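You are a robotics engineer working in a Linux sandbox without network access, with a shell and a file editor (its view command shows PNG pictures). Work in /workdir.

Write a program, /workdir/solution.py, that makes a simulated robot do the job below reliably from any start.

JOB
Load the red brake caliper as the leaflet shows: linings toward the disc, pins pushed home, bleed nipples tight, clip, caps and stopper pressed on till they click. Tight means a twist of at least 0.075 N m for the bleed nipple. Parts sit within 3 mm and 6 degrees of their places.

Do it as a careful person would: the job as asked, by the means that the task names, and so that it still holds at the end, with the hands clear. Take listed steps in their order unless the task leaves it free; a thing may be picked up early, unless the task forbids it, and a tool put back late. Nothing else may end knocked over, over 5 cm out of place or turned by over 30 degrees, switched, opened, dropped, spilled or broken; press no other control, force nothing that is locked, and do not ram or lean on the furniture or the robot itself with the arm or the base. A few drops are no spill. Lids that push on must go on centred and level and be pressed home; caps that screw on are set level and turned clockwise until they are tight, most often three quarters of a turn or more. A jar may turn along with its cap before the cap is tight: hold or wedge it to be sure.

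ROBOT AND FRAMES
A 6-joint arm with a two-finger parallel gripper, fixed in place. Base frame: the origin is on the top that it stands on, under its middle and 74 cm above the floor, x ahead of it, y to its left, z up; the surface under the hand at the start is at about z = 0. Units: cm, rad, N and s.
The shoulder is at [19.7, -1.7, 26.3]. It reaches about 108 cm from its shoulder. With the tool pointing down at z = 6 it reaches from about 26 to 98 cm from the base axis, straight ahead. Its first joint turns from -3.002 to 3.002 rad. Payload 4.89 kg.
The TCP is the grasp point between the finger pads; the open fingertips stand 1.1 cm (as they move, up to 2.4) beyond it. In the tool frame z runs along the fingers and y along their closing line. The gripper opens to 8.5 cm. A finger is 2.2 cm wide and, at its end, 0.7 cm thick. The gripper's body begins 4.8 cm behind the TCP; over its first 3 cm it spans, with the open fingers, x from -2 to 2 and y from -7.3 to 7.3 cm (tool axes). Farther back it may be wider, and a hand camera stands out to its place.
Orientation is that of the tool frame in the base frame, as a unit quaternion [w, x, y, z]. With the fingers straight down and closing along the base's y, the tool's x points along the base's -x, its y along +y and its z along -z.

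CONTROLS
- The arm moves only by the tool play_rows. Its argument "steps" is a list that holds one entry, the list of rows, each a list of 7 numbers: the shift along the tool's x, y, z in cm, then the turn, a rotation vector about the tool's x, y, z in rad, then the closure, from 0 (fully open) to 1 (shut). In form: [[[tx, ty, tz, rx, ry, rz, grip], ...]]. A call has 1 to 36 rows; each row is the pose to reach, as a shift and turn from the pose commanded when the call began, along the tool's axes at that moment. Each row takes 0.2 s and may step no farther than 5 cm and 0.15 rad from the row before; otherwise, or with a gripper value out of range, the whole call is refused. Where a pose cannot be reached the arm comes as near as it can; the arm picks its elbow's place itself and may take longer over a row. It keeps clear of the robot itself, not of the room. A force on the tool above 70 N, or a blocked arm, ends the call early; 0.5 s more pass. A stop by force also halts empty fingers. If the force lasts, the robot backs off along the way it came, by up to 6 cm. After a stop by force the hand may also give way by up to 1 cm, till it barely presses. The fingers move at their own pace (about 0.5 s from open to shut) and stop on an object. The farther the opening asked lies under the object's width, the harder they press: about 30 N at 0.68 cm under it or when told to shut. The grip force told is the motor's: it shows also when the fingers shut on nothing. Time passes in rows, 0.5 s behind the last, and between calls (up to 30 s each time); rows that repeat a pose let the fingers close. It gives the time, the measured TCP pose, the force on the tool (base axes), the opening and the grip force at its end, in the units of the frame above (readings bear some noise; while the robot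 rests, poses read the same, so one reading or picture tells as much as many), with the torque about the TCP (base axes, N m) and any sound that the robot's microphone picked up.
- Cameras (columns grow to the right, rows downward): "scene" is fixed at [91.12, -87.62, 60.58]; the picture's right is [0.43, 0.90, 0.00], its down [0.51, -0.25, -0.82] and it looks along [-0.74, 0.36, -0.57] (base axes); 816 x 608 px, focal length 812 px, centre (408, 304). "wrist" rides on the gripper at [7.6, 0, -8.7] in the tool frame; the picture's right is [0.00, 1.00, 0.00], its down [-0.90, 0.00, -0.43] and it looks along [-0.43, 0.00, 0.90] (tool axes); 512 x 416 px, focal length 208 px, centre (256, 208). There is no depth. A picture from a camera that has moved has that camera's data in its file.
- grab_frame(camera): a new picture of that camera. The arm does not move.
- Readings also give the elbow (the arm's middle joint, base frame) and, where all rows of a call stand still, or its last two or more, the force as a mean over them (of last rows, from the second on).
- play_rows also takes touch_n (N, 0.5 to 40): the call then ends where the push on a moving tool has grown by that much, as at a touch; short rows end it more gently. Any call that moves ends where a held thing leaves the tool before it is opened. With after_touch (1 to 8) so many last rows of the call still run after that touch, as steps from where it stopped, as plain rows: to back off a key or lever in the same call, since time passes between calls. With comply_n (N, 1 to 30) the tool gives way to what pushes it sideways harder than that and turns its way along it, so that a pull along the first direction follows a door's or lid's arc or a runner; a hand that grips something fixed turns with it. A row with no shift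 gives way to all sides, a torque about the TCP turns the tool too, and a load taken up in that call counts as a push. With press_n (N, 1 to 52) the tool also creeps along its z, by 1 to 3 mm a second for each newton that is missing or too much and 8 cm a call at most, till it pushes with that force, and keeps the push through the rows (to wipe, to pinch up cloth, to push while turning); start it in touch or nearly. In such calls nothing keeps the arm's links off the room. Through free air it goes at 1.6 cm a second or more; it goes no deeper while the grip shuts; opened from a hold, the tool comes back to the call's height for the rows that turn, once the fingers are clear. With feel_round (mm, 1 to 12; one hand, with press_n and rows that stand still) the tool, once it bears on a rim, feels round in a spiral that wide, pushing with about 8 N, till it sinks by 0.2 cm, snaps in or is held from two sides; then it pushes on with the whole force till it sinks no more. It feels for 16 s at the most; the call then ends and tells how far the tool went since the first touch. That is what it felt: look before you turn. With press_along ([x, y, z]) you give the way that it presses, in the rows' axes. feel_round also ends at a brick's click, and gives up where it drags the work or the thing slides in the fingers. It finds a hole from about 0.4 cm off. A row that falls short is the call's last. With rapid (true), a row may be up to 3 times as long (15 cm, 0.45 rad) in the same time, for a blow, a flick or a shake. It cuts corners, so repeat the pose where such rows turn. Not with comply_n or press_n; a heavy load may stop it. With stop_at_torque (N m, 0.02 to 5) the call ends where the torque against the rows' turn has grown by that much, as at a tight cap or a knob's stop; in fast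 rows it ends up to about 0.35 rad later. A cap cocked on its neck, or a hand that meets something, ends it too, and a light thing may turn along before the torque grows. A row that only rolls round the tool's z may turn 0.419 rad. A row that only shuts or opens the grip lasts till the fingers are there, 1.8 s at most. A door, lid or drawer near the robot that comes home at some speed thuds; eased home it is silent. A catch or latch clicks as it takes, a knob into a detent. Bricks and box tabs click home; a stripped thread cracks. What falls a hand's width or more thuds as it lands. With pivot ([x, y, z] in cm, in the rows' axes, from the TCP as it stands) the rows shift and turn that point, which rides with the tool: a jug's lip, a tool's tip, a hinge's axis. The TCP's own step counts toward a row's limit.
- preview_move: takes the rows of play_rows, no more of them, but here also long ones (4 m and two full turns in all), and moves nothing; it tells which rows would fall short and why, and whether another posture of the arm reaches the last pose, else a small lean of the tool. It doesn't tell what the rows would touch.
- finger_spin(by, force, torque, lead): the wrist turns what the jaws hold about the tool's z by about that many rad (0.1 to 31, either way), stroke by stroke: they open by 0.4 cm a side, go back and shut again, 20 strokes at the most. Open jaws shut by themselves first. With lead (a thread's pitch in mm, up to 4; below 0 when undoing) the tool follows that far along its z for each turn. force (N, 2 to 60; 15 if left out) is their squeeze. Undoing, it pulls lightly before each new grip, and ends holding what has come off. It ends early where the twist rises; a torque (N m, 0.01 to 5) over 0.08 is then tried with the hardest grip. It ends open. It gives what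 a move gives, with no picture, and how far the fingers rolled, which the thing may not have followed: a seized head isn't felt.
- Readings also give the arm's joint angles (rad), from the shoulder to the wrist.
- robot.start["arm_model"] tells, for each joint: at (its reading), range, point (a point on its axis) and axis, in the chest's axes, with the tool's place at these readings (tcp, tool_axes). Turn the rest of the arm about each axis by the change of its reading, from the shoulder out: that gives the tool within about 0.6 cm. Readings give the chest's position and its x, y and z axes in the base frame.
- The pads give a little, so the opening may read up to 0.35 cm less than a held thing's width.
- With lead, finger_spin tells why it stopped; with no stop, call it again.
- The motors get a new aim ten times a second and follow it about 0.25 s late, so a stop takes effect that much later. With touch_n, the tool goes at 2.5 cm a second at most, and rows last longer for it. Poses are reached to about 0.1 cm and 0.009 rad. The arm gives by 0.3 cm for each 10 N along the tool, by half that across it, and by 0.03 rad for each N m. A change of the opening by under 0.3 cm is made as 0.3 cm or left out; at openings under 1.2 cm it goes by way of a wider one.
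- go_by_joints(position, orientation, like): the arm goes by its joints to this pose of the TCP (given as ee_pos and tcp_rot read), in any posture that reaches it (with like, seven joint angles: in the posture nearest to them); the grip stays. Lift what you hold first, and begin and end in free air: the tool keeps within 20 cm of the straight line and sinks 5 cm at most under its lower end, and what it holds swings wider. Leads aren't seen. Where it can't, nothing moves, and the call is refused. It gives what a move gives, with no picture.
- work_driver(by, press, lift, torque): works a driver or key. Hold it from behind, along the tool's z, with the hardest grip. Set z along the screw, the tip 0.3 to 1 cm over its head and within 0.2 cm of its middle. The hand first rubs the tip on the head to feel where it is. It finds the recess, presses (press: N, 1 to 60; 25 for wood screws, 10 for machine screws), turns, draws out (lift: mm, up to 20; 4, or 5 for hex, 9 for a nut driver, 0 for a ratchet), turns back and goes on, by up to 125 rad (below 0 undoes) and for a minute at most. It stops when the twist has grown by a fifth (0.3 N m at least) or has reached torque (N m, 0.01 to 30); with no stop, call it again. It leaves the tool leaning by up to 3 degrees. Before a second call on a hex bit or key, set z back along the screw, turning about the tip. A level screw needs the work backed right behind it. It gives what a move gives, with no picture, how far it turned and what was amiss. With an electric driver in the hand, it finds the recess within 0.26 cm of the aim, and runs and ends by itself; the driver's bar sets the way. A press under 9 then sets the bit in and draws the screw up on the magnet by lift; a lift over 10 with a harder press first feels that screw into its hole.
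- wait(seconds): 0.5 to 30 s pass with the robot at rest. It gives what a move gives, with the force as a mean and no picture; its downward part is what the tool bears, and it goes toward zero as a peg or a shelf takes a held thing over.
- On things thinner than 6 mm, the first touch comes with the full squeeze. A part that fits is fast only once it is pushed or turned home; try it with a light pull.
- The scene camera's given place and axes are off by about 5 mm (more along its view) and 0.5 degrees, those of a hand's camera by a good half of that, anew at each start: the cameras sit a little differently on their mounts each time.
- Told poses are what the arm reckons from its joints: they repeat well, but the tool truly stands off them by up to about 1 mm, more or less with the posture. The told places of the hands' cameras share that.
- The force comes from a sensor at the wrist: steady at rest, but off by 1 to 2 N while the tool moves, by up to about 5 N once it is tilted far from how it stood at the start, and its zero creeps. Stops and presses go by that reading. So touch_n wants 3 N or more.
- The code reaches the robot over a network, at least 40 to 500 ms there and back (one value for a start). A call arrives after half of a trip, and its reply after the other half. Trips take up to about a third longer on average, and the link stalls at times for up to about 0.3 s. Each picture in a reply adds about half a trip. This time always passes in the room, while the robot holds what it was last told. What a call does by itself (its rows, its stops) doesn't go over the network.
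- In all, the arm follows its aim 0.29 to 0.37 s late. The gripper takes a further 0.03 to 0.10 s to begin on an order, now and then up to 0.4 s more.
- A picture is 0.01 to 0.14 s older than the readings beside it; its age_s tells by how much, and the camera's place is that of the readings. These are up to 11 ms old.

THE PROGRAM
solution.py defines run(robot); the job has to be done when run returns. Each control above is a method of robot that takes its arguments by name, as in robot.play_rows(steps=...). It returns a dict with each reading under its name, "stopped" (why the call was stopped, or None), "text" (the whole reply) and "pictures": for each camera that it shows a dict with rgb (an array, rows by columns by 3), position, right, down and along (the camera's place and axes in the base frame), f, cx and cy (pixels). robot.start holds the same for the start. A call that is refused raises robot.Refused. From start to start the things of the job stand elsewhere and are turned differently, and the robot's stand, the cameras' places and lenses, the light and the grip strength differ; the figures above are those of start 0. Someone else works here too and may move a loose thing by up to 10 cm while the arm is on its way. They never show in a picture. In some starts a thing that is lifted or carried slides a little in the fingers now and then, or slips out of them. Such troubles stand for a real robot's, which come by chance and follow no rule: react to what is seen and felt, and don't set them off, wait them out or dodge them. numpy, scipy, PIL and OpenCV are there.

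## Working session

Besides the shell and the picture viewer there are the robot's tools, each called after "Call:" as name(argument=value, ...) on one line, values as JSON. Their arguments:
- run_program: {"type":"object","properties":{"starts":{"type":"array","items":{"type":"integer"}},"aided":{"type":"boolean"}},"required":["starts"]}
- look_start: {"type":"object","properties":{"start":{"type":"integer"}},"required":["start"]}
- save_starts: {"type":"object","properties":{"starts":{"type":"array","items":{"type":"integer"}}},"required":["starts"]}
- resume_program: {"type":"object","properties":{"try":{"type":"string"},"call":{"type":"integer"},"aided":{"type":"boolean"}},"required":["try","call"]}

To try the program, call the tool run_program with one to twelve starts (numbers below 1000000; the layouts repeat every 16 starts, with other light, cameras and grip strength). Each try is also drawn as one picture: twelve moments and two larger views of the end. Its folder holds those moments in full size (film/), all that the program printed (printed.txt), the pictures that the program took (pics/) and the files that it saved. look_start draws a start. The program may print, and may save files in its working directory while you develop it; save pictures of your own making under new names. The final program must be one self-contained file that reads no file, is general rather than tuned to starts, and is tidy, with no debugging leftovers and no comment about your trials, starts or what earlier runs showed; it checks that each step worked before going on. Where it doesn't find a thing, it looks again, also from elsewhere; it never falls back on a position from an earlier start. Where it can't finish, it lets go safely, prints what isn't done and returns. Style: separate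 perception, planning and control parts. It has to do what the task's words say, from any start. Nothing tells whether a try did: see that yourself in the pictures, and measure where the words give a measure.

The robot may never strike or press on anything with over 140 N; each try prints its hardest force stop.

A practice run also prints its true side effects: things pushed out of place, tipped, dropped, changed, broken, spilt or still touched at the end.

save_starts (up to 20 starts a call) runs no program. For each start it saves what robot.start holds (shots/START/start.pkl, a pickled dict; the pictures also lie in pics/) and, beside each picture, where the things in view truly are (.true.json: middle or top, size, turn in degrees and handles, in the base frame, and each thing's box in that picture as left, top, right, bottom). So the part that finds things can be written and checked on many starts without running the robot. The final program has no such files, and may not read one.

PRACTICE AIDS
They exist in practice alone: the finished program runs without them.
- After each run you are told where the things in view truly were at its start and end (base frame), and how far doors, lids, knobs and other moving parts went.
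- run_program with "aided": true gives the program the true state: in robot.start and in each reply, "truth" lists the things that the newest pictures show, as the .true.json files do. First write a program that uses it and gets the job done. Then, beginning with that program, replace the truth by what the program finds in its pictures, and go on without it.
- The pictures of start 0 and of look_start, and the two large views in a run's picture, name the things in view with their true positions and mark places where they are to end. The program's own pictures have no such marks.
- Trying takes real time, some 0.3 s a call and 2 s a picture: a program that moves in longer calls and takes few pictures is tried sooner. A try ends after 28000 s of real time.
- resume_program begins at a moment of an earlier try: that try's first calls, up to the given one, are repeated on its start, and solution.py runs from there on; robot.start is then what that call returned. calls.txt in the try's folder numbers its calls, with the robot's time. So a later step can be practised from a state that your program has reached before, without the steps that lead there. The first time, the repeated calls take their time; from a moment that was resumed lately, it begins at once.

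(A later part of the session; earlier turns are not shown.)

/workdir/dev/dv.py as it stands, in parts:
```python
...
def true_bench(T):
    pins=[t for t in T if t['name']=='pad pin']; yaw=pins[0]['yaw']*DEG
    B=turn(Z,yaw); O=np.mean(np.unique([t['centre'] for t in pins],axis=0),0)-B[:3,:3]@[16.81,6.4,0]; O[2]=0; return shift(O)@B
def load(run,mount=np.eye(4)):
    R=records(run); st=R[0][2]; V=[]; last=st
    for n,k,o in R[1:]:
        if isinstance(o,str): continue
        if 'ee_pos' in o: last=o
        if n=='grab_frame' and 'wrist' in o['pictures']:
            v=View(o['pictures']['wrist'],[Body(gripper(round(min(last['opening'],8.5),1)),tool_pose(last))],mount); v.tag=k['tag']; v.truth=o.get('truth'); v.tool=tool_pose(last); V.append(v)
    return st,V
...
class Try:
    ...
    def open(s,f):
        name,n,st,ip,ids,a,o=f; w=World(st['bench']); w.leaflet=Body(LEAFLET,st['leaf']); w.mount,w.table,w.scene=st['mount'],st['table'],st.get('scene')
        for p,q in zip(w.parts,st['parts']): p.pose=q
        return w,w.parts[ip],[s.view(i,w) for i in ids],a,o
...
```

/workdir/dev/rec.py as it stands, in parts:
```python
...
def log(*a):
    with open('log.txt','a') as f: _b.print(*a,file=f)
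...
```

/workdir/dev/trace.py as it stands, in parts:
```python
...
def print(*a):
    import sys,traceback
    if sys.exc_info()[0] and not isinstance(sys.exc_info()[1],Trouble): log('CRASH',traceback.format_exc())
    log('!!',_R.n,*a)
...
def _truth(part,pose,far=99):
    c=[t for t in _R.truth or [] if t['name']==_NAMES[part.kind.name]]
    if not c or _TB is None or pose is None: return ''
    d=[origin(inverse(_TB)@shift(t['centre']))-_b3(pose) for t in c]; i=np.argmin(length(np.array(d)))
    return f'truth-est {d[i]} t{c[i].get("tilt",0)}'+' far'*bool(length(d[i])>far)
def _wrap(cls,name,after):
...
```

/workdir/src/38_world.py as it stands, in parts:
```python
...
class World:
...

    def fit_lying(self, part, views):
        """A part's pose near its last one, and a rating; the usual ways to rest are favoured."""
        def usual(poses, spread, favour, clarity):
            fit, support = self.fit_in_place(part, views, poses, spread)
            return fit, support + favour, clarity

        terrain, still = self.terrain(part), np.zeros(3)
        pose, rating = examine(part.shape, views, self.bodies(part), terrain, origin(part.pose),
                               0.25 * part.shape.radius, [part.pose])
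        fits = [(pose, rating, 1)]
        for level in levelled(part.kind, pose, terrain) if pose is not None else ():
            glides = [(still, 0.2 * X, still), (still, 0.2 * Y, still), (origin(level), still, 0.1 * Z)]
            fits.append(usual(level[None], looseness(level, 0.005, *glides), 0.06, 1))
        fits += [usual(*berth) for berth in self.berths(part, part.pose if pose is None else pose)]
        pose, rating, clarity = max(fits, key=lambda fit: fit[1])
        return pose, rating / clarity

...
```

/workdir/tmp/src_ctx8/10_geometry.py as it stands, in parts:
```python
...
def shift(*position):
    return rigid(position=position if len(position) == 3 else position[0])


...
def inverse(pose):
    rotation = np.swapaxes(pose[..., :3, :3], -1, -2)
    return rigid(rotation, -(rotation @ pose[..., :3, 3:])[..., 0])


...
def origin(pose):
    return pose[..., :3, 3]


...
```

Call:
run_program(starts=[107,109,96,98,101,103,110,111], aided=true)

```text
start 107: the program ran to its end; ended at 1939 s after 953 calls; force stops 0; side effects: none; picture: runs/032_start107/film.png
truly, at the start (base frame, cm): caliper pad middle [21.7, 80.5, 4.0], turned -90.0 degrees; pad shim middle [31.5, 80.5, 4.6], turned -90.0 degrees; pad pin middle [32.2, 43.4, 2.3], turned -90.0 degrees; caliper pad middle [26.5, 80.5, 4.0], turned -90.0 degrees; pad shim middle [35.7, 80.5, 4.6], turned -90.0 degrees; pad pin middle [32.2, 47.0, 2.3], turned -90.0 degrees; spring clip middle [38.7, 38.1, 1.0], turned 39.0 degrees; bleed nipple middle [17.2, 47.3, 0.7], turned -133.0 degrees; bleed nipple middle [32.6, 59.9, 1.3], turned -15.0 degrees; dust cap middle [11.1, 62.2, 0.8], turned 156.0 degrees; dust cap middle [14.9, 34.1, 0.8], turned -127.0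 degrees; port stopper middle [18.4, 54.2, 1.5], turned 56.0 degrees
truly, at the end (base frame, cm): caliper pad middle [24.4, 62.0, 5.2], turned 90.0 degrees; pad shim middle [23.5, 62.0, 5.8], turned -90.0 degrees; pad pin middle [25.4, 59.6, 7.6], turned -90.0 degrees; caliper pad middle [27.2, 61.9, 5.2], turned -90.0 degrees; pad shim middle [28.2, 62.0, 5.8], turned -90.0 degrees; pad pin middle [25.4, 64.4, 7.6], turned -90.0 degrees; spring clip middle [25.8, 62.0, 8.3], turned 90.0 degrees; bleed nipple middle [29.5, 56.5, 7.8], turned -74.0 degrees; bleed nipple middle [22.1, 56.5, 7.8], turned 106.0 degrees; dust cap middle [29.5, 56.5, 9.1], turned 16.0 degrees; dust cap middle [22.1, 56.5, 9.1], turned 116.0 degrees; port stopper middle [22.1, 67.5, 7.5], turned 59.0 degrees; caliper leaflet middle [51.6, 67.2, 13.3], turned -98.0 degrees; lead boot middle [21.1, 113.9, 1.0], turned 179.0 degrees; lead boot middle [24.8, 114.7, 1.0], turned 179.0 degrees

start 109: the program ran to its end; ended at 3107 s after 1800 calls; force stops 0; side effects: none; picture: runs/032_start109/film.png
truly, at the start (base frame, cm): caliper pad middle [21.7, 80.5, 4.0], turned -90.0 degrees; pad shim middle [31.5, 80.5, 4.6], turned -90.0 degrees; pad pin middle [32.2, 43.4, 2.3], turned -90.0 degrees; caliper pad middle [26.5, 80.5, 4.0], turned -90.0 degrees; pad shim middle [35.7, 80.5, 4.6], turned -90.0 degrees; pad pin middle [32.2, 47.0, 2.3], turned -90.0 degrees; spring clip middle [33.8, 34.1, 0.9], turned -22.0 degrees; bleed nipple middle [37.5, 65.6, 0.7], turned -122.0 degrees; bleed nipple middle [17.0, 59.3, 0.7], turned -157.0 degrees; dust cap middle [37.6, 58.0, 0.8], turned -129.0 degrees; dust cap middle [33.4, 55.8, 1.4], turned -14.0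 degrees; port stopper middle [24.7, 31.4, 0.9], turned 46.0 degrees; base gasket middle [35.4, 20.9, 1.9], turned -90.0 degrees; head gasket middle [35.4, 12.1, 1.9], turned -90.0 degrees; thick washer middle [27.6, 21.9, 2.0], turned -90.0 degrees; engine leaflet middle [56.7, -4.0, 13.3], turned -90.0 degrees
truly, at the end (base frame, cm): caliper pad middle [24.4, 61.9, 5.2], turned 90.0 degrees; pad shim middle [23.4, 61.9, 5.8], turned 90.0 degrees; pad pin middle [25.4, 59.6, 7.6], turned -90.0 degrees; caliper pad middle [27.1, 62.0, 5.3], turned -90.0 degrees; pad shim middle [28.2, 61.9, 5.8], turned 90.0 degrees; pad pin middle [25.4, 64.4, 7.6], turned -90.0 degrees; spring clip middle [25.8, 62.0, 8.3], turned -90.0 degrees; bleed nipple middle [29.5, 56.5, 7.8], turned 151.0 degrees; bleed nipple middle [22.1, 56.5, 7.8], turned -89.0 degrees; dust cap middle [29.5, 56.5, 9.1], turned -13.0 degrees; port stopper middle [24.7, 31.4, 0.9], turned 46.0 degrees; caliper leaflet middle [53.1, 72.0, 13.3], turned -96.0 degrees; dowel sleeve middle [23.0, 18.3, 1.6], turned -90.0 degrees; dowel sleeve middle [23.0, 14.7, 1.6], turned -90.0 degrees

start 96: the program ran to its end; ended at 1541 s after 802 calls; force stops 0; side effects: none; picture: runs/032_start96/film.png
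truly, at the start (base frame, cm): caliper pad middle [45.2, -75.8, 4.0], turned 135.0 degrees; pad shim middle [38.2, -82.7, 4.6], turned 135.0 degrees; pad pin middle [11.5, -57.0, 2.3], turned 135.0 degrees; caliper pad middle [41.8, -79.1, 4.0], turned 135.0 degrees; pad shim middle [35.3, -85.7, 4.6], turned 135.0 degrees; pad pin middle [14.0, -59.5, 2.3], turned 135.0 degrees; spring clip middle [10.3, -40.4, 0.9], turned -180.0 degrees; bleed nipple middle [14.5, -43.9, 0.7], turned -171.0 degrees; bleed nipple middle [4.9, -47.2, 0.7], turned 9.0 degrees; dust cap middle [28.8, -55.9, 1.4], turned 43.0 degrees; dust cap middle [17.0, -73.7, 0.8], turned -71.0 degrees; port stopper middle [13.6, -69.9, 0.9], turned -40.0 degrees
truly, at the end (base frame, cm): caliper pad middle [30.2, -64.7, 5.2], turned -45.0 degrees; pad shim middle [30.9, -64.0, 5.8], turned -45.0 degrees; pad pin middle [27.7, -63.6, 7.6], turned 135.0 degrees; caliper pad middle [28.3, -66.6, 5.2], turned 135.0 degrees; pad shim middle [27.4, -67.2, 5.8], turned 135.0 degrees; pad pin middle [31.2, -67.0, 7.6], turned 135.0 degrees; spring clip middle [29.2, -65.6, 8.3], turned 135.0 degrees; bleed nipple middle [27.9, -59.1, 7.8], turned -138.0 degrees; bleed nipple middle [22.7, -64.3, 7.8], turned 121.0 degrees; dust cap middle [27.9, -59.1, 9.1], turned -25.0 degrees; dust cap middle [22.6, -64.3, 9.3], turned 61.0 degrees; port stopper middle [35.7, -66.9, 7.5], turned 170.0 degrees; caliper leaflet middle [0.3, -79.7, 13.3], turned 133.0 degrees

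start 98: the program ran to its end; ended at 3205 s after 1800 calls; force stops 0; side effects: none; picture: runs/032_start98/film.png
truly, at the start (base frame, cm): caliper pad middle [21.7, 85.5, 4.0], turned -90.0 degrees; pad shim middle [31.5, 85.5, 4.6], turned -90.0 degrees; pad pin middle [32.2, 48.4, 2.3], turned -90.0 degrees; caliper pad middle [26.5, 85.5, 4.0], turned -90.0 degrees; pad shim middle [35.7, 85.5, 4.6], turned -90.0 degrees; pad pin middle [32.2, 52.0, 2.3], turned -90.0 degrees; spring clip middle [36.7, 70.0, 0.9], turned 106.0 degrees; bleed nipple middle [39.1, 42.7, 0.7], turned -144.0 degrees; bleed nipple middle [40.0, 61.5, 0.7], turned 144.0 degrees; dust cap middle [34.1, 37.5, 0.8], turned 52.0 degrees; dust cap middle [11.7, 42.8, 0.8], turned -33.0 degrees; port stopper middle [17.2, 51.4, 0.9], turned 65.0 degrees; thick washer middle [27.6, 26.9, 2.0], turned -90.0 degrees; thick washer middle [27.6, 23.3, 2.0], turned -90.0 degrees; base gasket middle [35.4, 25.9, 1.9], turned -90.0 degrees; dowel sleeve middle [23.0, 23.3, 1.6], turned -90.0 degrees
truly, at the end (base frame, cm): pad shim middle [23.4, 67.1, 5.8], turned 90.0 degrees; pad pin middle [25.4, 64.6, 7.6], turned -90.0 degrees; caliper pad middle [27.2, 66.9, 5.3], turned -90.0 degrees; pad pin middle [25.4, 69.4, 7.6], turned -90.0 degrees; spring clip middle [25.8, 67.0, 8.3], turned 90.0 degrees

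start 101: the program ran to its end; ended at 2322 s after 1167 calls; force stops 0; side effects: none; picture: runs/032_start101/film.png
truly, at the start (base frame, cm): caliper pad middle [45.2, -68.7, 4.0], turned 135.0 degrees; pad shim middle [38.2, -75.7, 4.6], turned 135.0 degrees; pad pin middle [11.5, -49.9, 2.3], turned 135.0 degrees; caliper pad middle [41.8, -72.1, 4.0], turned 135.0 degrees; pad shim middle [35.3, -78.6, 4.6], turned 135.0 degrees; pad pin middle [14.0, -52.4, 2.3], turned 135.0 degrees; spring clip middle [35.8, -46.7, 0.9], turned 172.0 degrees; bleed nipple middle [42.7, -61.2, 0.7], turned -61.0 degrees; bleed nipple middle [32.1, -51.0, 1.3], turned 25.0 degrees; dust cap middle [20.2, -67.6, 0.8], turned 76.0 degrees; dust cap middle [9.6, -63.2, 0.8], turned -78.0 degrees; port stopper middle [3.0, -52.1, 0.8], turned -108.0 degrees; thick washer middle [-0.5, -31.5, 2.0], turned 135.0 degrees; dowel sleeve middle [0.2, -25.7, 1.6], turned 135.0 degrees; thick washer middle [-3.0, -28.9, 2.0], turned 135.0 degrees
truly, at the end (base frame, cm): caliper pad middle [30.1, -57.5, 5.2], turned -45.0 degrees; pad shim middle [30.9, -57.0, 5.8], turned -45.0 degrees; pad pin middle [27.7, -56.6, 7.6], turned 135.0 degrees; caliper pad middle [28.1, -59.4, 5.2], turned 135.0 degrees; pad shim middle [27.6, -60.2, 5.8], turned -45.0 degrees; pad pin middle [31.1, -59.9, 7.6], turned 135.0 degrees; spring clip middle [29.2, -58.5, 8.3], turned -45.0 degrees; bleed nipple middle [27.9, -52.0, 7.8], turned -46.0 degrees; bleed nipple middle [22.7, -57.3, 7.8], turned 149.0 degrees; dust cap middle [22.7, -57.3, 9.1], turned -50.0 degrees; dust cap middle [27.9, -52.0, 9.1], turned 79.0 degrees; port stopper middle [35.7, -59.8, 7.5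], turned -113.0 degrees; caliper leaflet middle [7.5, -80.9, 13.3], turned 136.0 degrees

start 103: the program ran to its end; ended at 2054 s after 1163 calls; force stops 0; side effects: none; picture: runs/032_start103/film.png
truly, at the start (base frame, cm): caliper pad middle [45.1, -68.7, 4.0], turned 135.0 degrees; pad shim middle [38.2, -75.7, 4.6], turned 135.0 degrees; pad pin middle [11.5, -50.0, 2.3], turned 135.0 degrees; caliper pad middle [41.8, -72.1, 4.0], turned 135.0 degrees; pad shim middle [35.2, -78.6, 4.6], turned 135.0 degrees; pad pin middle [14.0, -52.4, 2.3], turned 135.0 degrees; spring clip middle [5.8, -42.7, 0.9], turned 3.0 degrees; bleed nipple middle [23.1, -49.6, 0.7], turned -78.0 degrees; bleed nipple middle [11.6, -32.2, 0.7], turned -84.0 degrees; dust cap middle [48.9, -52.1, 0.8], turned -32.0 degrees; dust cap middle [15.4, -62.4, 0.8], turned -107.0 degrees; port stopper middle [16.2, -68.4, 0.9], turned -38.0 degrees; thick washer middle [-0.5, -31.5, 2.0], turned 135.0 degrees; base gasket middle [-6.7, -36.3, 1.9], turned 135.0 degrees; thick washer middle [-3.0, -28.9, 2.0], turned 135.0 degrees; dowel sleeve middle [0.2, -25.7, 1.6], turned 135.0 degrees
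truly, at the end (base frame, cm): caliper pad middle [30.1, -57.6, 5.3], turned -45.0 degrees; pad shim middle [30.9, -56.9, 5.8], turned -45.0 degrees; pad pin middle [27.7, -56.6, 7.6], turned 135.0 degrees; caliper pad middle [28.2, -59.5, 5.3], turned 135.0 degrees; pad shim middle [27.5, -60.3, 5.8], turned -45.0 degrees; pad pin middle [31.1, -60.0, 7.6], turned 135.0 degrees; spring clip middle [29.1, -58.5, 8.3], turned 135.0 degrees; bleed nipple middle [22.6, -57.3, 7.8], turned -75.0 degrees; bleed nipple middle [27.9, -52.0, 7.8], turned 135.0 degrees; dust cap middle [27.9, -52.0, 9.1], turned 41.0 degrees; dust cap middle [22.6, -57.3, 9.1], turned 135.0 degrees; port stopper middle [35.6, -59.8, 7.5], turned -138.0 degrees; caliper leaflet middle [13.9, -86.7, 13.3], turned 134.0 degrees

start 110: the program ran to its end; ended at 1580 s after 747 calls; force stops 0; side effects: none; picture: runs/032_start110/film.png
truly, at the start (base frame, cm): caliper pad middle [41.6, -65.1, 4.0], turned 135.0 degrees; pad shim middle [34.7, -72.1, 4.6], turned 135.0 degrees; pad pin middle [8.0, -46.4, 2.3], turned 135.0 degrees; caliper pad middle [38.2, -68.5, 4.0], turned 135.0 degrees; pad shim middle [31.7, -75.1, 4.6], turned 135.0 degrees; pad pin middle [10.5, -48.9, 2.3], turned 135.0 degrees; spring clip middle [23.8, -37.8, 0.9], turned -87.0 degrees; bleed nipple middle [18.6, -49.4, 1.3], turned 173.0 degrees; bleed nipple middle [-3.0, -39.4, 0.7], turned 45.0 degrees; dust cap middle [16.8, -32.0, 0.8], turned 125.0 degrees; dust cap middle [4.8, -53.9, 0.8], turned -145.0 degrees; port stopper middle [36.3, -47.4, 0.9], turned -78.0 degrees; base gasket middle [-10.2, -32.7, 1.9], turned 135.0 degrees; thick washer middle [-4.0, -27.9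, 2.0], turned 135.0 degrees; caliper leaflet middle [13.4, -79.4, 13.3], turned 141.0 degrees; thick washer middle [-6.6, -25.4, 2.0], turned 135.0 degrees
truly, at the end (base frame, cm): caliper pad middle [26.6, -54.1, 5.2], turned -45.0 degrees; pad shim middle [27.3, -53.4, 5.8], turned 135.0 degrees; pad pin middle [24.2, -53.0, 7.6], turned 135.0 degrees; caliper pad middle [24.7, -56.0, 5.2], turned 135.0 degrees; pad shim middle [24.0, -56.7, 5.8], turned 135.0 degrees; pad pin middle [27.6, -56.4, 7.6], turned 135.0 degrees; spring clip middle [25.6, -55.0, 8.3], turned 135.0 degrees; bleed nipple middle [24.3, -48.5, 7.8], turned 81.0 degrees; bleed nipple middle [19.1, -53.7, 7.8], turned -34.0 degrees; dust cap middle [24.3, -48.5, 9.1], turned 115.0 degrees; dust cap middle [19.1, -53.7, 9.1], turned 81.0 degrees; port stopper middle [32.1, -56.3, 7.5], turned 101.0 degrees; caliper leaflet middle [13.4, -79.4, 13.3], turned 141.0 degrees

start 111: the program ran to its end; ended at 1764 s after 963 calls; force stops 0; side effects: none; picture: runs/032_start111/film.png
truly, at the start (base frame, cm): caliper pad middle [21.6, 85.5, 4.0], turned -90.0 degrees; pad shim middle [31.5, 85.5, 4.6], turned -90.0 degrees; pad pin middle [32.2, 48.5, 2.3], turned -90.0 degrees; caliper pad middle [26.4, 85.5, 4.0], turned -90.0 degrees; pad shim middle [35.7, 85.5, 4.6], turned -90.0 degrees; pad pin middle [32.2, 52.0, 2.3], turned -90.0 degrees; spring clip middle [32.3, 37.9, 0.9], turned 64.0 degrees; bleed nipple middle [40.8, 53.5, 0.7], turned -62.0 degrees; bleed nipple middle [38.3, 62.4, 0.7], turned 23.0 degrees; dust cap middle [38.4, 73.7, 0.8], turned -56.0 degrees; dust cap middle [26.4, 40.1, 0.8], turned 68.0 degrees; port stopper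 middle [15.7, 62.0, 0.9], turned -4.0 degrees; thick washer middle [27.6, 26.9, 2.0], turned -90.0 degrees; thick washer middle [27.6, 23.3, 2.0], turned -90.0 degrees; base gasket middle [35.4, 25.9, 1.9], turned -90.0 degrees; dowel sleeve middle [23.0, 23.3, 1.6], turned -90.0 degrees
truly, at the end (base frame, cm): caliper pad middle [24.4, 67.0, 5.2], turned 90.0 degrees; pad shim middle [23.5, 67.0, 5.8], turned 90.0 degrees; pad pin middle [25.4, 64.6, 7.6], turned -90.0 degrees; caliper pad middle [27.2, 67.0, 5.2], turned -90.0 degrees; pad shim middle [28.1, 67.0, 5.8], turned 90.0 degrees; pad pin middle [25.4, 69.4, 7.6], turned -90.0 degrees; spring clip middle [25.8, 67.0, 8.3], turned 90.0 degrees; bleed nipple middle [29.5, 61.5, 7.8], turned 5.0 degrees; bleed nipple middle [22.1, 61.5, 7.8], turned 90.0 degrees; dust cap middle [29.5, 61.5, 9.1], turned -33.0 degrees; dust cap middle [22.1, 61.5, 9.1], turned -61.0 degrees; port stopper middle [22.1, 72.5, 7.5], turned -73.0 degrees; caliper leaflet middle [55.0, 66.6, 13.3], turned -93.0 degrees
```

```bash
cd /workdir; for s in 107 96 101 103 110 111; do echo "== $s: $(grep -c HOME runs/032_start$s/log.txt) home; $(grep '!!\|CRASH\|DRAG\|SET_DOWN' runs/032_start$s/log.txt | grep -v chaos | sed 's/bleed //; s/!! //' | cut -c1-40 | tr '\n' ';')"; done; echo; awk '/HOME bleed/{c++} c>=2' runs/032_start109/log.txt | grep -v candidates | sed 's/fit_lying//; s/moved.*deg//; s/truth-est//' | cut -c1-110 | awk 'NR>14' | head -34; echo; awk '/HOME clip/{c++} c>=1' runs/032_start98/log.txt | grep -v candidates | sed 's/fit_lying bleed nipple//; s/moved.*deg//; s/truth-est//' | cut -c1-110 | head -40
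```

```text
== 107: 12 home;   371 DRAG [2.07 7.69 4.52] tilt 0 [0.  ;
== 96: 12 home; 
== 101: 12 home; 
== 103: 12 home;   295 DRAG [10.64 -2.01  3.92] tilt 0 [ ;
== 110: 12 home;   326 DRAG [21.59  6.94  4.88] tilt 15 [;  343 DRAG [21.42  6.33  4.87] tilt 30 [;
== 111: 12 home; 

  610  cap [5.49 3.66 9.17] z [-0.01 -0.    1.  ] r=0.9   [0.02 0.04 0.13] t0
    616 blocked 0.76 before [ 5.5   3.74 12.4 ] F[ 0.  -0.4  0.6] w0.00
    619 heard snap
    620 press [ 5.49  3.76 12.26] clicks 2
  621 poke [ 5.5   3.7  12.24] True gap 0.02
  629  cap [5.47 3.69 9.08] z [-0.    0.01  1.  ] r=0.87   [0.04 0.01 0.02] t0
HOME cap 629 t=1350 gap -0.02
  635  cap [6.13 6.93 1.28] z [-0.01  0.98  0.19] r=-0.0   [-3.72 -0.73  0.02] t90
  649  cap [-0.57 -0.9   7.35] z [ 0.99  0.02 -0.1 ] r=0.37   [6.08 4.6  1.75] t0
  649 grasp None 
  649 drag raised found no way to take it
!! 649 cap: found no way to take it
  656  None
  670  None
  676  None
  682  cap [-1.05  0.86  7.03] z [0.9  0.05 0.43] r=0.46   [6.56 2.84 2.07] t0
  682 grasp None 
  682 drag raised found no way to take it
!! 682 cap: found no way to take it
  688  cap [-1.15  0.9   7.3 ] z [ 0.87 -0.01  0.49] r=0.49   [6.66 2.8  1.8 ] t0
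  688 grasp None 
  688 DRAG [-1.65  1.33 10.7 ] tilt 30 [-2.7  0.  -0. ]
    693 blocked 0.85 before [-1.6   1.37 10.95] F[1.8 1.3 1. ] w0.00
  703  cap [-0.98  0.87  7.69] z [ 0.7  -0.02  0.71] r=0.34   [ 3.39  5.33 -6.39] t90
  717  cap [-0.73 -0.83  7.95] z [0.26 0.41 0.87] r=0.27   [ 3.14  7.03 -6.65] t90
  723  cap [-1.3  -0.06  9.73] z [-0.78 -0.06 -0.62] r=0.41   [ 3.71  6.26 -8.43] t90
  723 grasp [-2.55 -0.15 11.33] tilt 38 w1.4 o2.1 stages
!! 726 cap: it has been moved
  734  cap [-0.2  -1.51  9.47] z [-1.   -0.01 -0.02] r=0.06   [ 5.71  5.21 -0.37] t0
  748  None
  754  None
  760  cap [0.04 1.63 9.47] z [-1.    0.01  0.01] r=0.13   [ 5.47  2.07 -0.37] t0
  790  cap [-0.97  0.81  7.84] z [-0.02 -0.99 -0.13] r=0.34   [6.48 2.89 1.26] t0
  796  cap [-0.7  -0.87  7.5 ] z [-0.   -1.   -0.02] r=0.42   [6.21 4.57 1.6 ] t0

HOME clip 318 t=620 gap -0.02
  325  [ 5.53 14.21  0.7 ] z [-0.8   0.59  0.  ] r=-0.09   [-6.62 -2.21 -0.  ] t90
  339  [-1.01 12.    0.7 ] z [-0.79  0.61 -0.  ] r=0.67   [-0.08  0.   -0.  ] t90
  339 grasp [-1.01 12.    2.73] tilt 0 w1.6 o3.0 stages
  347 place [  5.  -15.    0.7] gap None tilt 0 w1.59
  349 CHAOS bleed nipple [ 3.05 -7.08 12.68]
    350 heard thud
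!! 350 bleed nipple: chaos
  356  [-3.81 15.77  1.53] z [-0.27 -0.4   0.87] r=-0.53  
  370  [-12.19  -5.04   0.7 ] z [-0.42 -0.91  0.  ] r=0.62   [-0.   -0.06 -0.  ] t90
  370 grasp None 
  370 DRAG [-12.19  -5.04   3.93] tilt 0 [ 1.19 -2.87 -0.  ]
    377 blocked 0.44 before [-12.19  -5.06   3.77] F[ 0.1 -0.3  0.4] w0.00
  387  [-11.09  -7.73   0.7 ] z [-0.41 -0.91  0.  ] r=0.57   [ 0.   -0.07 -0.  ] t90
  387 grasp [-11.65  -8.99   2.36] tilt 60 w1.6 o2.3 stages
  395 place [5.5  3.7  8.42] gap 0.62 tilt 30 w1.59
  410  [5.47 3.69 8.11] z [-0.   -0.02  1.  ] r=0.75   [ 0.04  0.01 -0.01] t0
    416 spin (False, 6.283) [ 5.47  3.74 10.04] F[ 0.3 -0.4 -0.2] w2.40 None
    418 spin (False, 6.283) [ 5.47  3.74 10.01] F[ 0.  -0.2  0.2] w2.40 None
    420 spin (True, 5.358) [5.46 3.74 9.98] F[-0.6  0.1  0.2] w2.32 the twist at the wrist rose to the torque 
    422 spin (True, 0.0) [ 5.45  3.7  10.07] F[ 0.3 -0.4 -0.4] w2.20 the twist at the wrist rose to the torque
  430  [5.52 3.67 7.81] z [-0.01 -0.    1.  ] r=0.75   [-0.01  0.03 -0.01] t0
HOME bleed nipple 430 t=916 gap 0.01
  436  [24.29 13.23  0.7 ] z [-0.81 -0.59 -0.  ] r=0.65   [ 0.02  0.07 -0.  ] t90
  436 grasp [24.69 13.52  2.73] tilt 0 w1.6 o3.0 stages
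  445 place [  5.  -15.    0.7] gap None tilt 0 w1.59
  447 CHAOS bleed nipple [15.82  0.44  5.6 ]
!! 448 bleed nipple: chaos
  454  [21.43 12.92  1.42] z [ 0.09 -0.31 -0.95] r=-0.52  
  468  [11.17  2.46  0.7 ] z [-0.31 -0.95  0.  ] r=0.62   [ 0.04 -0.06 -0.  ] t90
  468 grasp [10.96  2.52  2.79] tilt 15 w3.0 o3.7 stages
  476 place [  5.  -15.    0.7] gap None tilt 0 w3.00
  492  [  5.05 -15.24   0.78] z [-1.   -0.01  0.02] r=0.63   [-0.04  0.04 -0.08] t90
  492 grasp [  3.42 -15.26   2.34] tilt 59 w1.6 o3.0 stages
  502 place [ 5.5  -3.7   8.15] gap 0.35 tilt 30 w1.59
  516  [ 5.49 -3.67  8.1 ] z [0.01 0.   1.  ] r=0.77   [ 0.02 -0.03  0.  ] t0
    521 spin (False, 6.283) [ 5.46 -3.63 10.02] F[ 0.2 -0.6  0.1] w2.48 None
    523 spin (False, 6.283) [ 5.48 -3.65 10.  ] F[ 0.5  0.1 -0.1] w2.48 None
    525 spin (False, 6.283) [ 5.45 -3.63 10.13] F[-0.2  0.4 -0.5] w2.40 None
    527 spin (True, 0.349) [ 5.54 -3.72 10.12] F[ 0.  -0.1  0.1] w2.40 the twist at the wrist rose to the torq
```

```bash
cd /workdir; awk '/HOME bleed/{c++} c>=2' runs/032_start98/log.txt | sed 's/fit_lying//; s/moved.*deg//; s/truth-est//' | cut -c1-120 | head -32; grep "candidates cap" runs/032_start109/log.txt | head -8 | cut -c1-150; cd dev; cat > _t.py <<'E'
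from dv import *
for run,N in(('032_start109',640),('032_start98',700)):
    f=open(f'/workdir/runs/{run}/rec.pkl','rb'); st=pickle.load(f)[2]; B=inverse(true_bench(st['truth'])); seen=set()
    for i in range(1,N):
        n,k,o=pickle.load(f)
        for t in (not isinstance(o,str) and o.get('truth')) or []:
            if t['name']=='dust cap':
                p=tuple(origin(B@shift(t['centre'])).round(0).tolist())
                if p not in seen: seen.add(p); print(run,i,origin(B@shift(t['centre'])).round(1),t.get('tilt'))
E
python3 _t.py
```

```text
HOME bleed nipple 535 t=1195 gap -0.00
  541  cap [29.57  8.23  0.8 ] z [-0.  0.  1.] r=0.8   [-0.06  0.07  0.  ] t0
  541 grasp [29.57  8.23  2.67] tilt 0 w1.4 o2.8 
  549 place [5.5 3.7 9.1] gap 0 tilt 0 w0.96
  551 CHAOS cap [21.79  6.92  7.26]
!! 552 cap: chaos
  558  cap [27.88 10.48  0.7 ] z [-0.97 -0.24 -0.  ] r=0.35   [0.03 0.02 0.1 ] t0
  564  cap [27.89 10.5   0.8 ] z [-0.  0.  1.] r=0.77   [0.02 0.   0.  ] t0
  564 grasp [27.89 10.5   2.67] tilt 0 w1.4 o2.8 
  572 place [5.5 3.7 9.1] gap 0 tilt 0 w0.96
    582 heard snap
    583 press [ 5.52  3.71 10.83] clicks 2
  592  cap [5.53 3.71 9.07] z [-0.01 -0.01  1.  ] r=0.91   [-0.02 -0.01  0.03] t0
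HOME cap 592 t=1290 gap -0.03
  598  cap [-18.76   1.48   2.36] z [-0.    1.    0.06] r=-0.43  
  606 candidates cap [-1.3 -0.2  8.7] 0.31 [-0.1 -0.8  8.1] 0.30 [-0.8  6.5  1.4] 0.24 [-1.3  0.   9.3] 0.22
  612  cap [-0.61 -0.59  7.84] z [0.13 0.5  0.86] r=0.25  
  618  None
  624  cap [-1.32  6.47  1.4 ] z [ 0.01  1.   -0.06] r=0.11  
  648 candidates cap [-1.5  0.3  9.5] 0.35 [ 24.1 -14.1   0.8] 0.34 [-0.3 -1.5  9.3] 0.27 [-1.5  0.2  8.7] 0.24
  654  cap [-0.18  0.89  8.02] z [-0.97 -0.05  0.23] r=0.34   [5.69 2.81 1.08] t0
  654 grasp None 
  654 drag raised found no way to take it
!! 654 cap: found no way to take it
  660  cap [-0.01  0.99  8.13] z [-0.99 -0.01 -0.15] r=0.36   [5.52 2.71 0.97] t0
  668 candidates cap [-0.5  0.6  7.6] 0.33 [-0.1 -0.8  7.9] 0.24 [ 0.6  1.1 10.1] 0.23 [ 0.7 -0.8  8.1] 0.20
  674  None
  680  None
  686  cap [0.82 0.83 7.57] z [0.07 1.   0.04] r=0.35   [4.69 2.87 1.53] t0
  710 candidates cap [-1.6  0.3  9.6] 0.37 [ 24.2 -14.1   0.7] 0.34 [0.  0.8 8.1] 0.30 [ 0.1 -1.5  9.5] 0.22
  716  cap [-0.57  0.63  8.07] z [ 0.22 -0.61  0.76] r=0.13   [6.08 3.07 1.03] t0
  722  cap [ 24.14 -14.11   0.8 ] z [-0.  0.  1.] r=0.73   [0.07 0.01 0.  ] t0
  34 candidates cap [ 4.  11.8  0.7] 0.59 [6.2 7.6 1.3] 0.41 [-18.3   1.2   4.7] 0.38
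  34 candidates cap [6.2 7.6 1.3] 0.41 [-18.3   1.2   4.7] 0.38
  643 candidates cap [-0.6 -0.9  7.3] 0.31 [-0.9  0.8  7.6] 0.30 [-3.3  0.2  6.4] 0.30 [-0.7  0.8  7.7] 0.29
  664 candidates cap [-0.5  0.8  7.9] 0.27 [-0.3 -0.7  7.9] 0.26 [-1.   0.7  8.1] 0.22 [-0.5 -0.6  7.9] 0.22
  711 candidates cap [-0.3 -0.7  7.8] 0.26 [-0.7  0.6  8. ] 0.23 [-1.3  0.5  9.2] 0.23 [1.5 0.8 8.8] 0.21
  742 candidates cap [-0.5  0.8  7.8] 0.27 [-0.3 -0.7  7.7] 0.23 [-0.1  1.  10.1] 0.19 [-0.4 -0.8  8.1] 0.16
  784 candidates cap [-1.5  0.1  9.5] 0.40 [-0.4 -1.5  8.6] 0.33 [ 0.1 -1.6  9.1] 0.29 [-0.3 -1.6  9.2] 0.27
  830 candidates cap [-0.2 -0.9  8.2] 0.29 [0.2 0.7 8. ] 0.21 [-0.5 -0.9  8.3] 0.21 [1.5 0.3 9.2] 0.18
032_start109 1 [ 4.  11.8  0.8] 0
032_start109 1 [6.2 7.6 1.4] 0
032_start109 550 [ 4.  11.8  3.3] 0
032_start109 552 [ 5.2  6.1 12.2] 0
032_start109 553 [ 5.5  6.2 13.2] 12
032_start109 554 [2.4 6.2 1.3] 90
032_start109 554 [6.1 8.6 0.7] 87
032_start109 573 [6.2 8.7 3.3] 86
032_start109 575 [ 5.5  4.  12.1] 12
032_start109 577 [ 5.5  4.  10.6] 12
032_start109 579 [5.5 3.9 9.8] 12
032_start109 587 [ 5.4  4.1 10.2] 12
032_start109 601 [5.5 3.8 9.3] 11
032_start109 618 [5.4 3.7 9.2] 1
032_start98 1 [29.5  8.3  0.8] 0
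032_start98 1 [ 24.2 -14.1   0.8] 0
032_start98 548 [29.6  8.2  3.3] 0
032_start98 550 [21.5  6.6  6.3] 0
032_start98 551 [21.8  6.9  7.3] 12
032_start98 552 [27.9 10.5  0.8] 0
032_start98 571 [27.9 10.5  3.4] 0
032_start98 573 [ 5.5  3.6 12.1] 0
032_start98 575 [ 5.5  3.7 10.7] 0
032_start98 577 [ 5.5  3.7 10. ] 0
032_start98 579 [5.5 3.7 9.2] 0
```

```bash
cd /workdir/dev; cat > t_rate.py <<'E'
import re,glob,sys,numpy as np,collections
np.set_printoptions(precision=2,suppress=True,linewidth=200)
D=collections.defaultdict(lambda:([],[],[]))
for fn in sum([glob.glob(f'/workdir/runs/{k}_*/log.txt') for k in sys.argv[1:]],[]):
    if '031_start109' in fn: continue
    for l in open(fn):
        m=re.match(r'\s+(\d+) fit_lying ([a-z ]+) \[(.*?)\] z.*r=(\S+) .*truth-est \[(.*?)\]',l)
        if m:
            e=np.linalg.norm(np.array(m[5].split(),float)); p=np.array(m[3].split(),float); r=float(m[4])
            D[m[2]][0 if e<.4 else 1 if p[2]<5 else 2].append(r)
for k,(a,b,c) in D.items(): print(k,len(a),'true',np.percentile(a,[0,2,10,50]),'false low',np.sort(b)[::-1][:6],'false high',np.sort(c)[::-1][:4])
E
python3 t_rate.py 031 032
```

```text
pad 42 true [0.36 0.41 0.64 0.71] false low [] false high []
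shim 44 true [0.28 0.28 0.38 0.53] false low [-0.1  -0.31 -0.36 -0.38] false high [ 0.9   0.32 -0.03 -0.14]
pin 38 true [0.6  0.61 0.64 0.68] false low [] false high []
clip 57 true [0.33 0.34 0.41 0.56] false low [-0.03] false high []
bleed nipple 204 true [0.32 0.33 0.41 0.65] false low [ 0.1   0.   -0.09 -0.4  -0.49 -0.5 ] false high []
cap 132 true [0.35 0.45 0.67 0.8 ] false low [ 0.55  0.19 -0.   -0.12 -0.22 -0.41] false high [0.56 0.52 0.52 0.51]
stopper 73 true [0.58 0.62 0.74 0.92] false low [ 0.   -0.51 -0.52 -0.52 -0.53 -0.53] false high []
```

```bash
cd /workdir; wc -l src/*.py; ls dev tmp | head -120
```

```text
    30 src/00_head.py
    80 src/10_geometry.py
   210 src/20_models.py
   183 src/22_kinds.py
   100 src/30_view.py
   107 src/32_edges.py
   295 src/34_parts.py
    65 src/36_bench.py
   204 src/38_world.py
   291 src/40_plan.py
   217 src/42_grips.py
   133 src/50_hand.py
   187 src/52_scout.py
   259 src/54_job.py
  2361 total
dev:
_e.py
_t.py
ba.py
calls.py
chaos.py
dv.py
e1.py
e2.py
e3.py
e4.py
e5.py
e6.py
e7.py
e8.py
e9.py
ed.py
fake.py
lay.py
lg.sh
lib0.py
meas.py
mk_cal.py
mk_cases.py
mont.py
rec.py
rect.py
replay.py
resume.py
sm.sh
sm2.py
t1.py
t_big.py
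t_cal.py
t_cal2.py
t_case.py
t_col.py
t_edge.py
t_find.py
t_habit.py
t_held.py
t_hold.py
t_loc.py
t_lying.py
t_mod.py
t_none.py
t_plan.py
t_rate.py
t_scene.py
t_shim.py
t_slide.py
t_track.py
t_v.py
t_where.py
texts.py
trace.py
vf.py
vh.py

tmp:
a.py
c107.pkl
cal.pkl
cals
cases
chaos.txt
col.pkl
f
find0.txt
g.py
k.py
leaf.pkl
leaf.png
leaf.py
loc.pkl
ly_s0.pkl
ly_s1.pkl
ly_s2.pkl
m0.png
m1.png
m2.png
m3.png
mont.py
reach.pkl
resume.txt
shimrows.pkl
src_ctx7
src_ctx8
x.py
```

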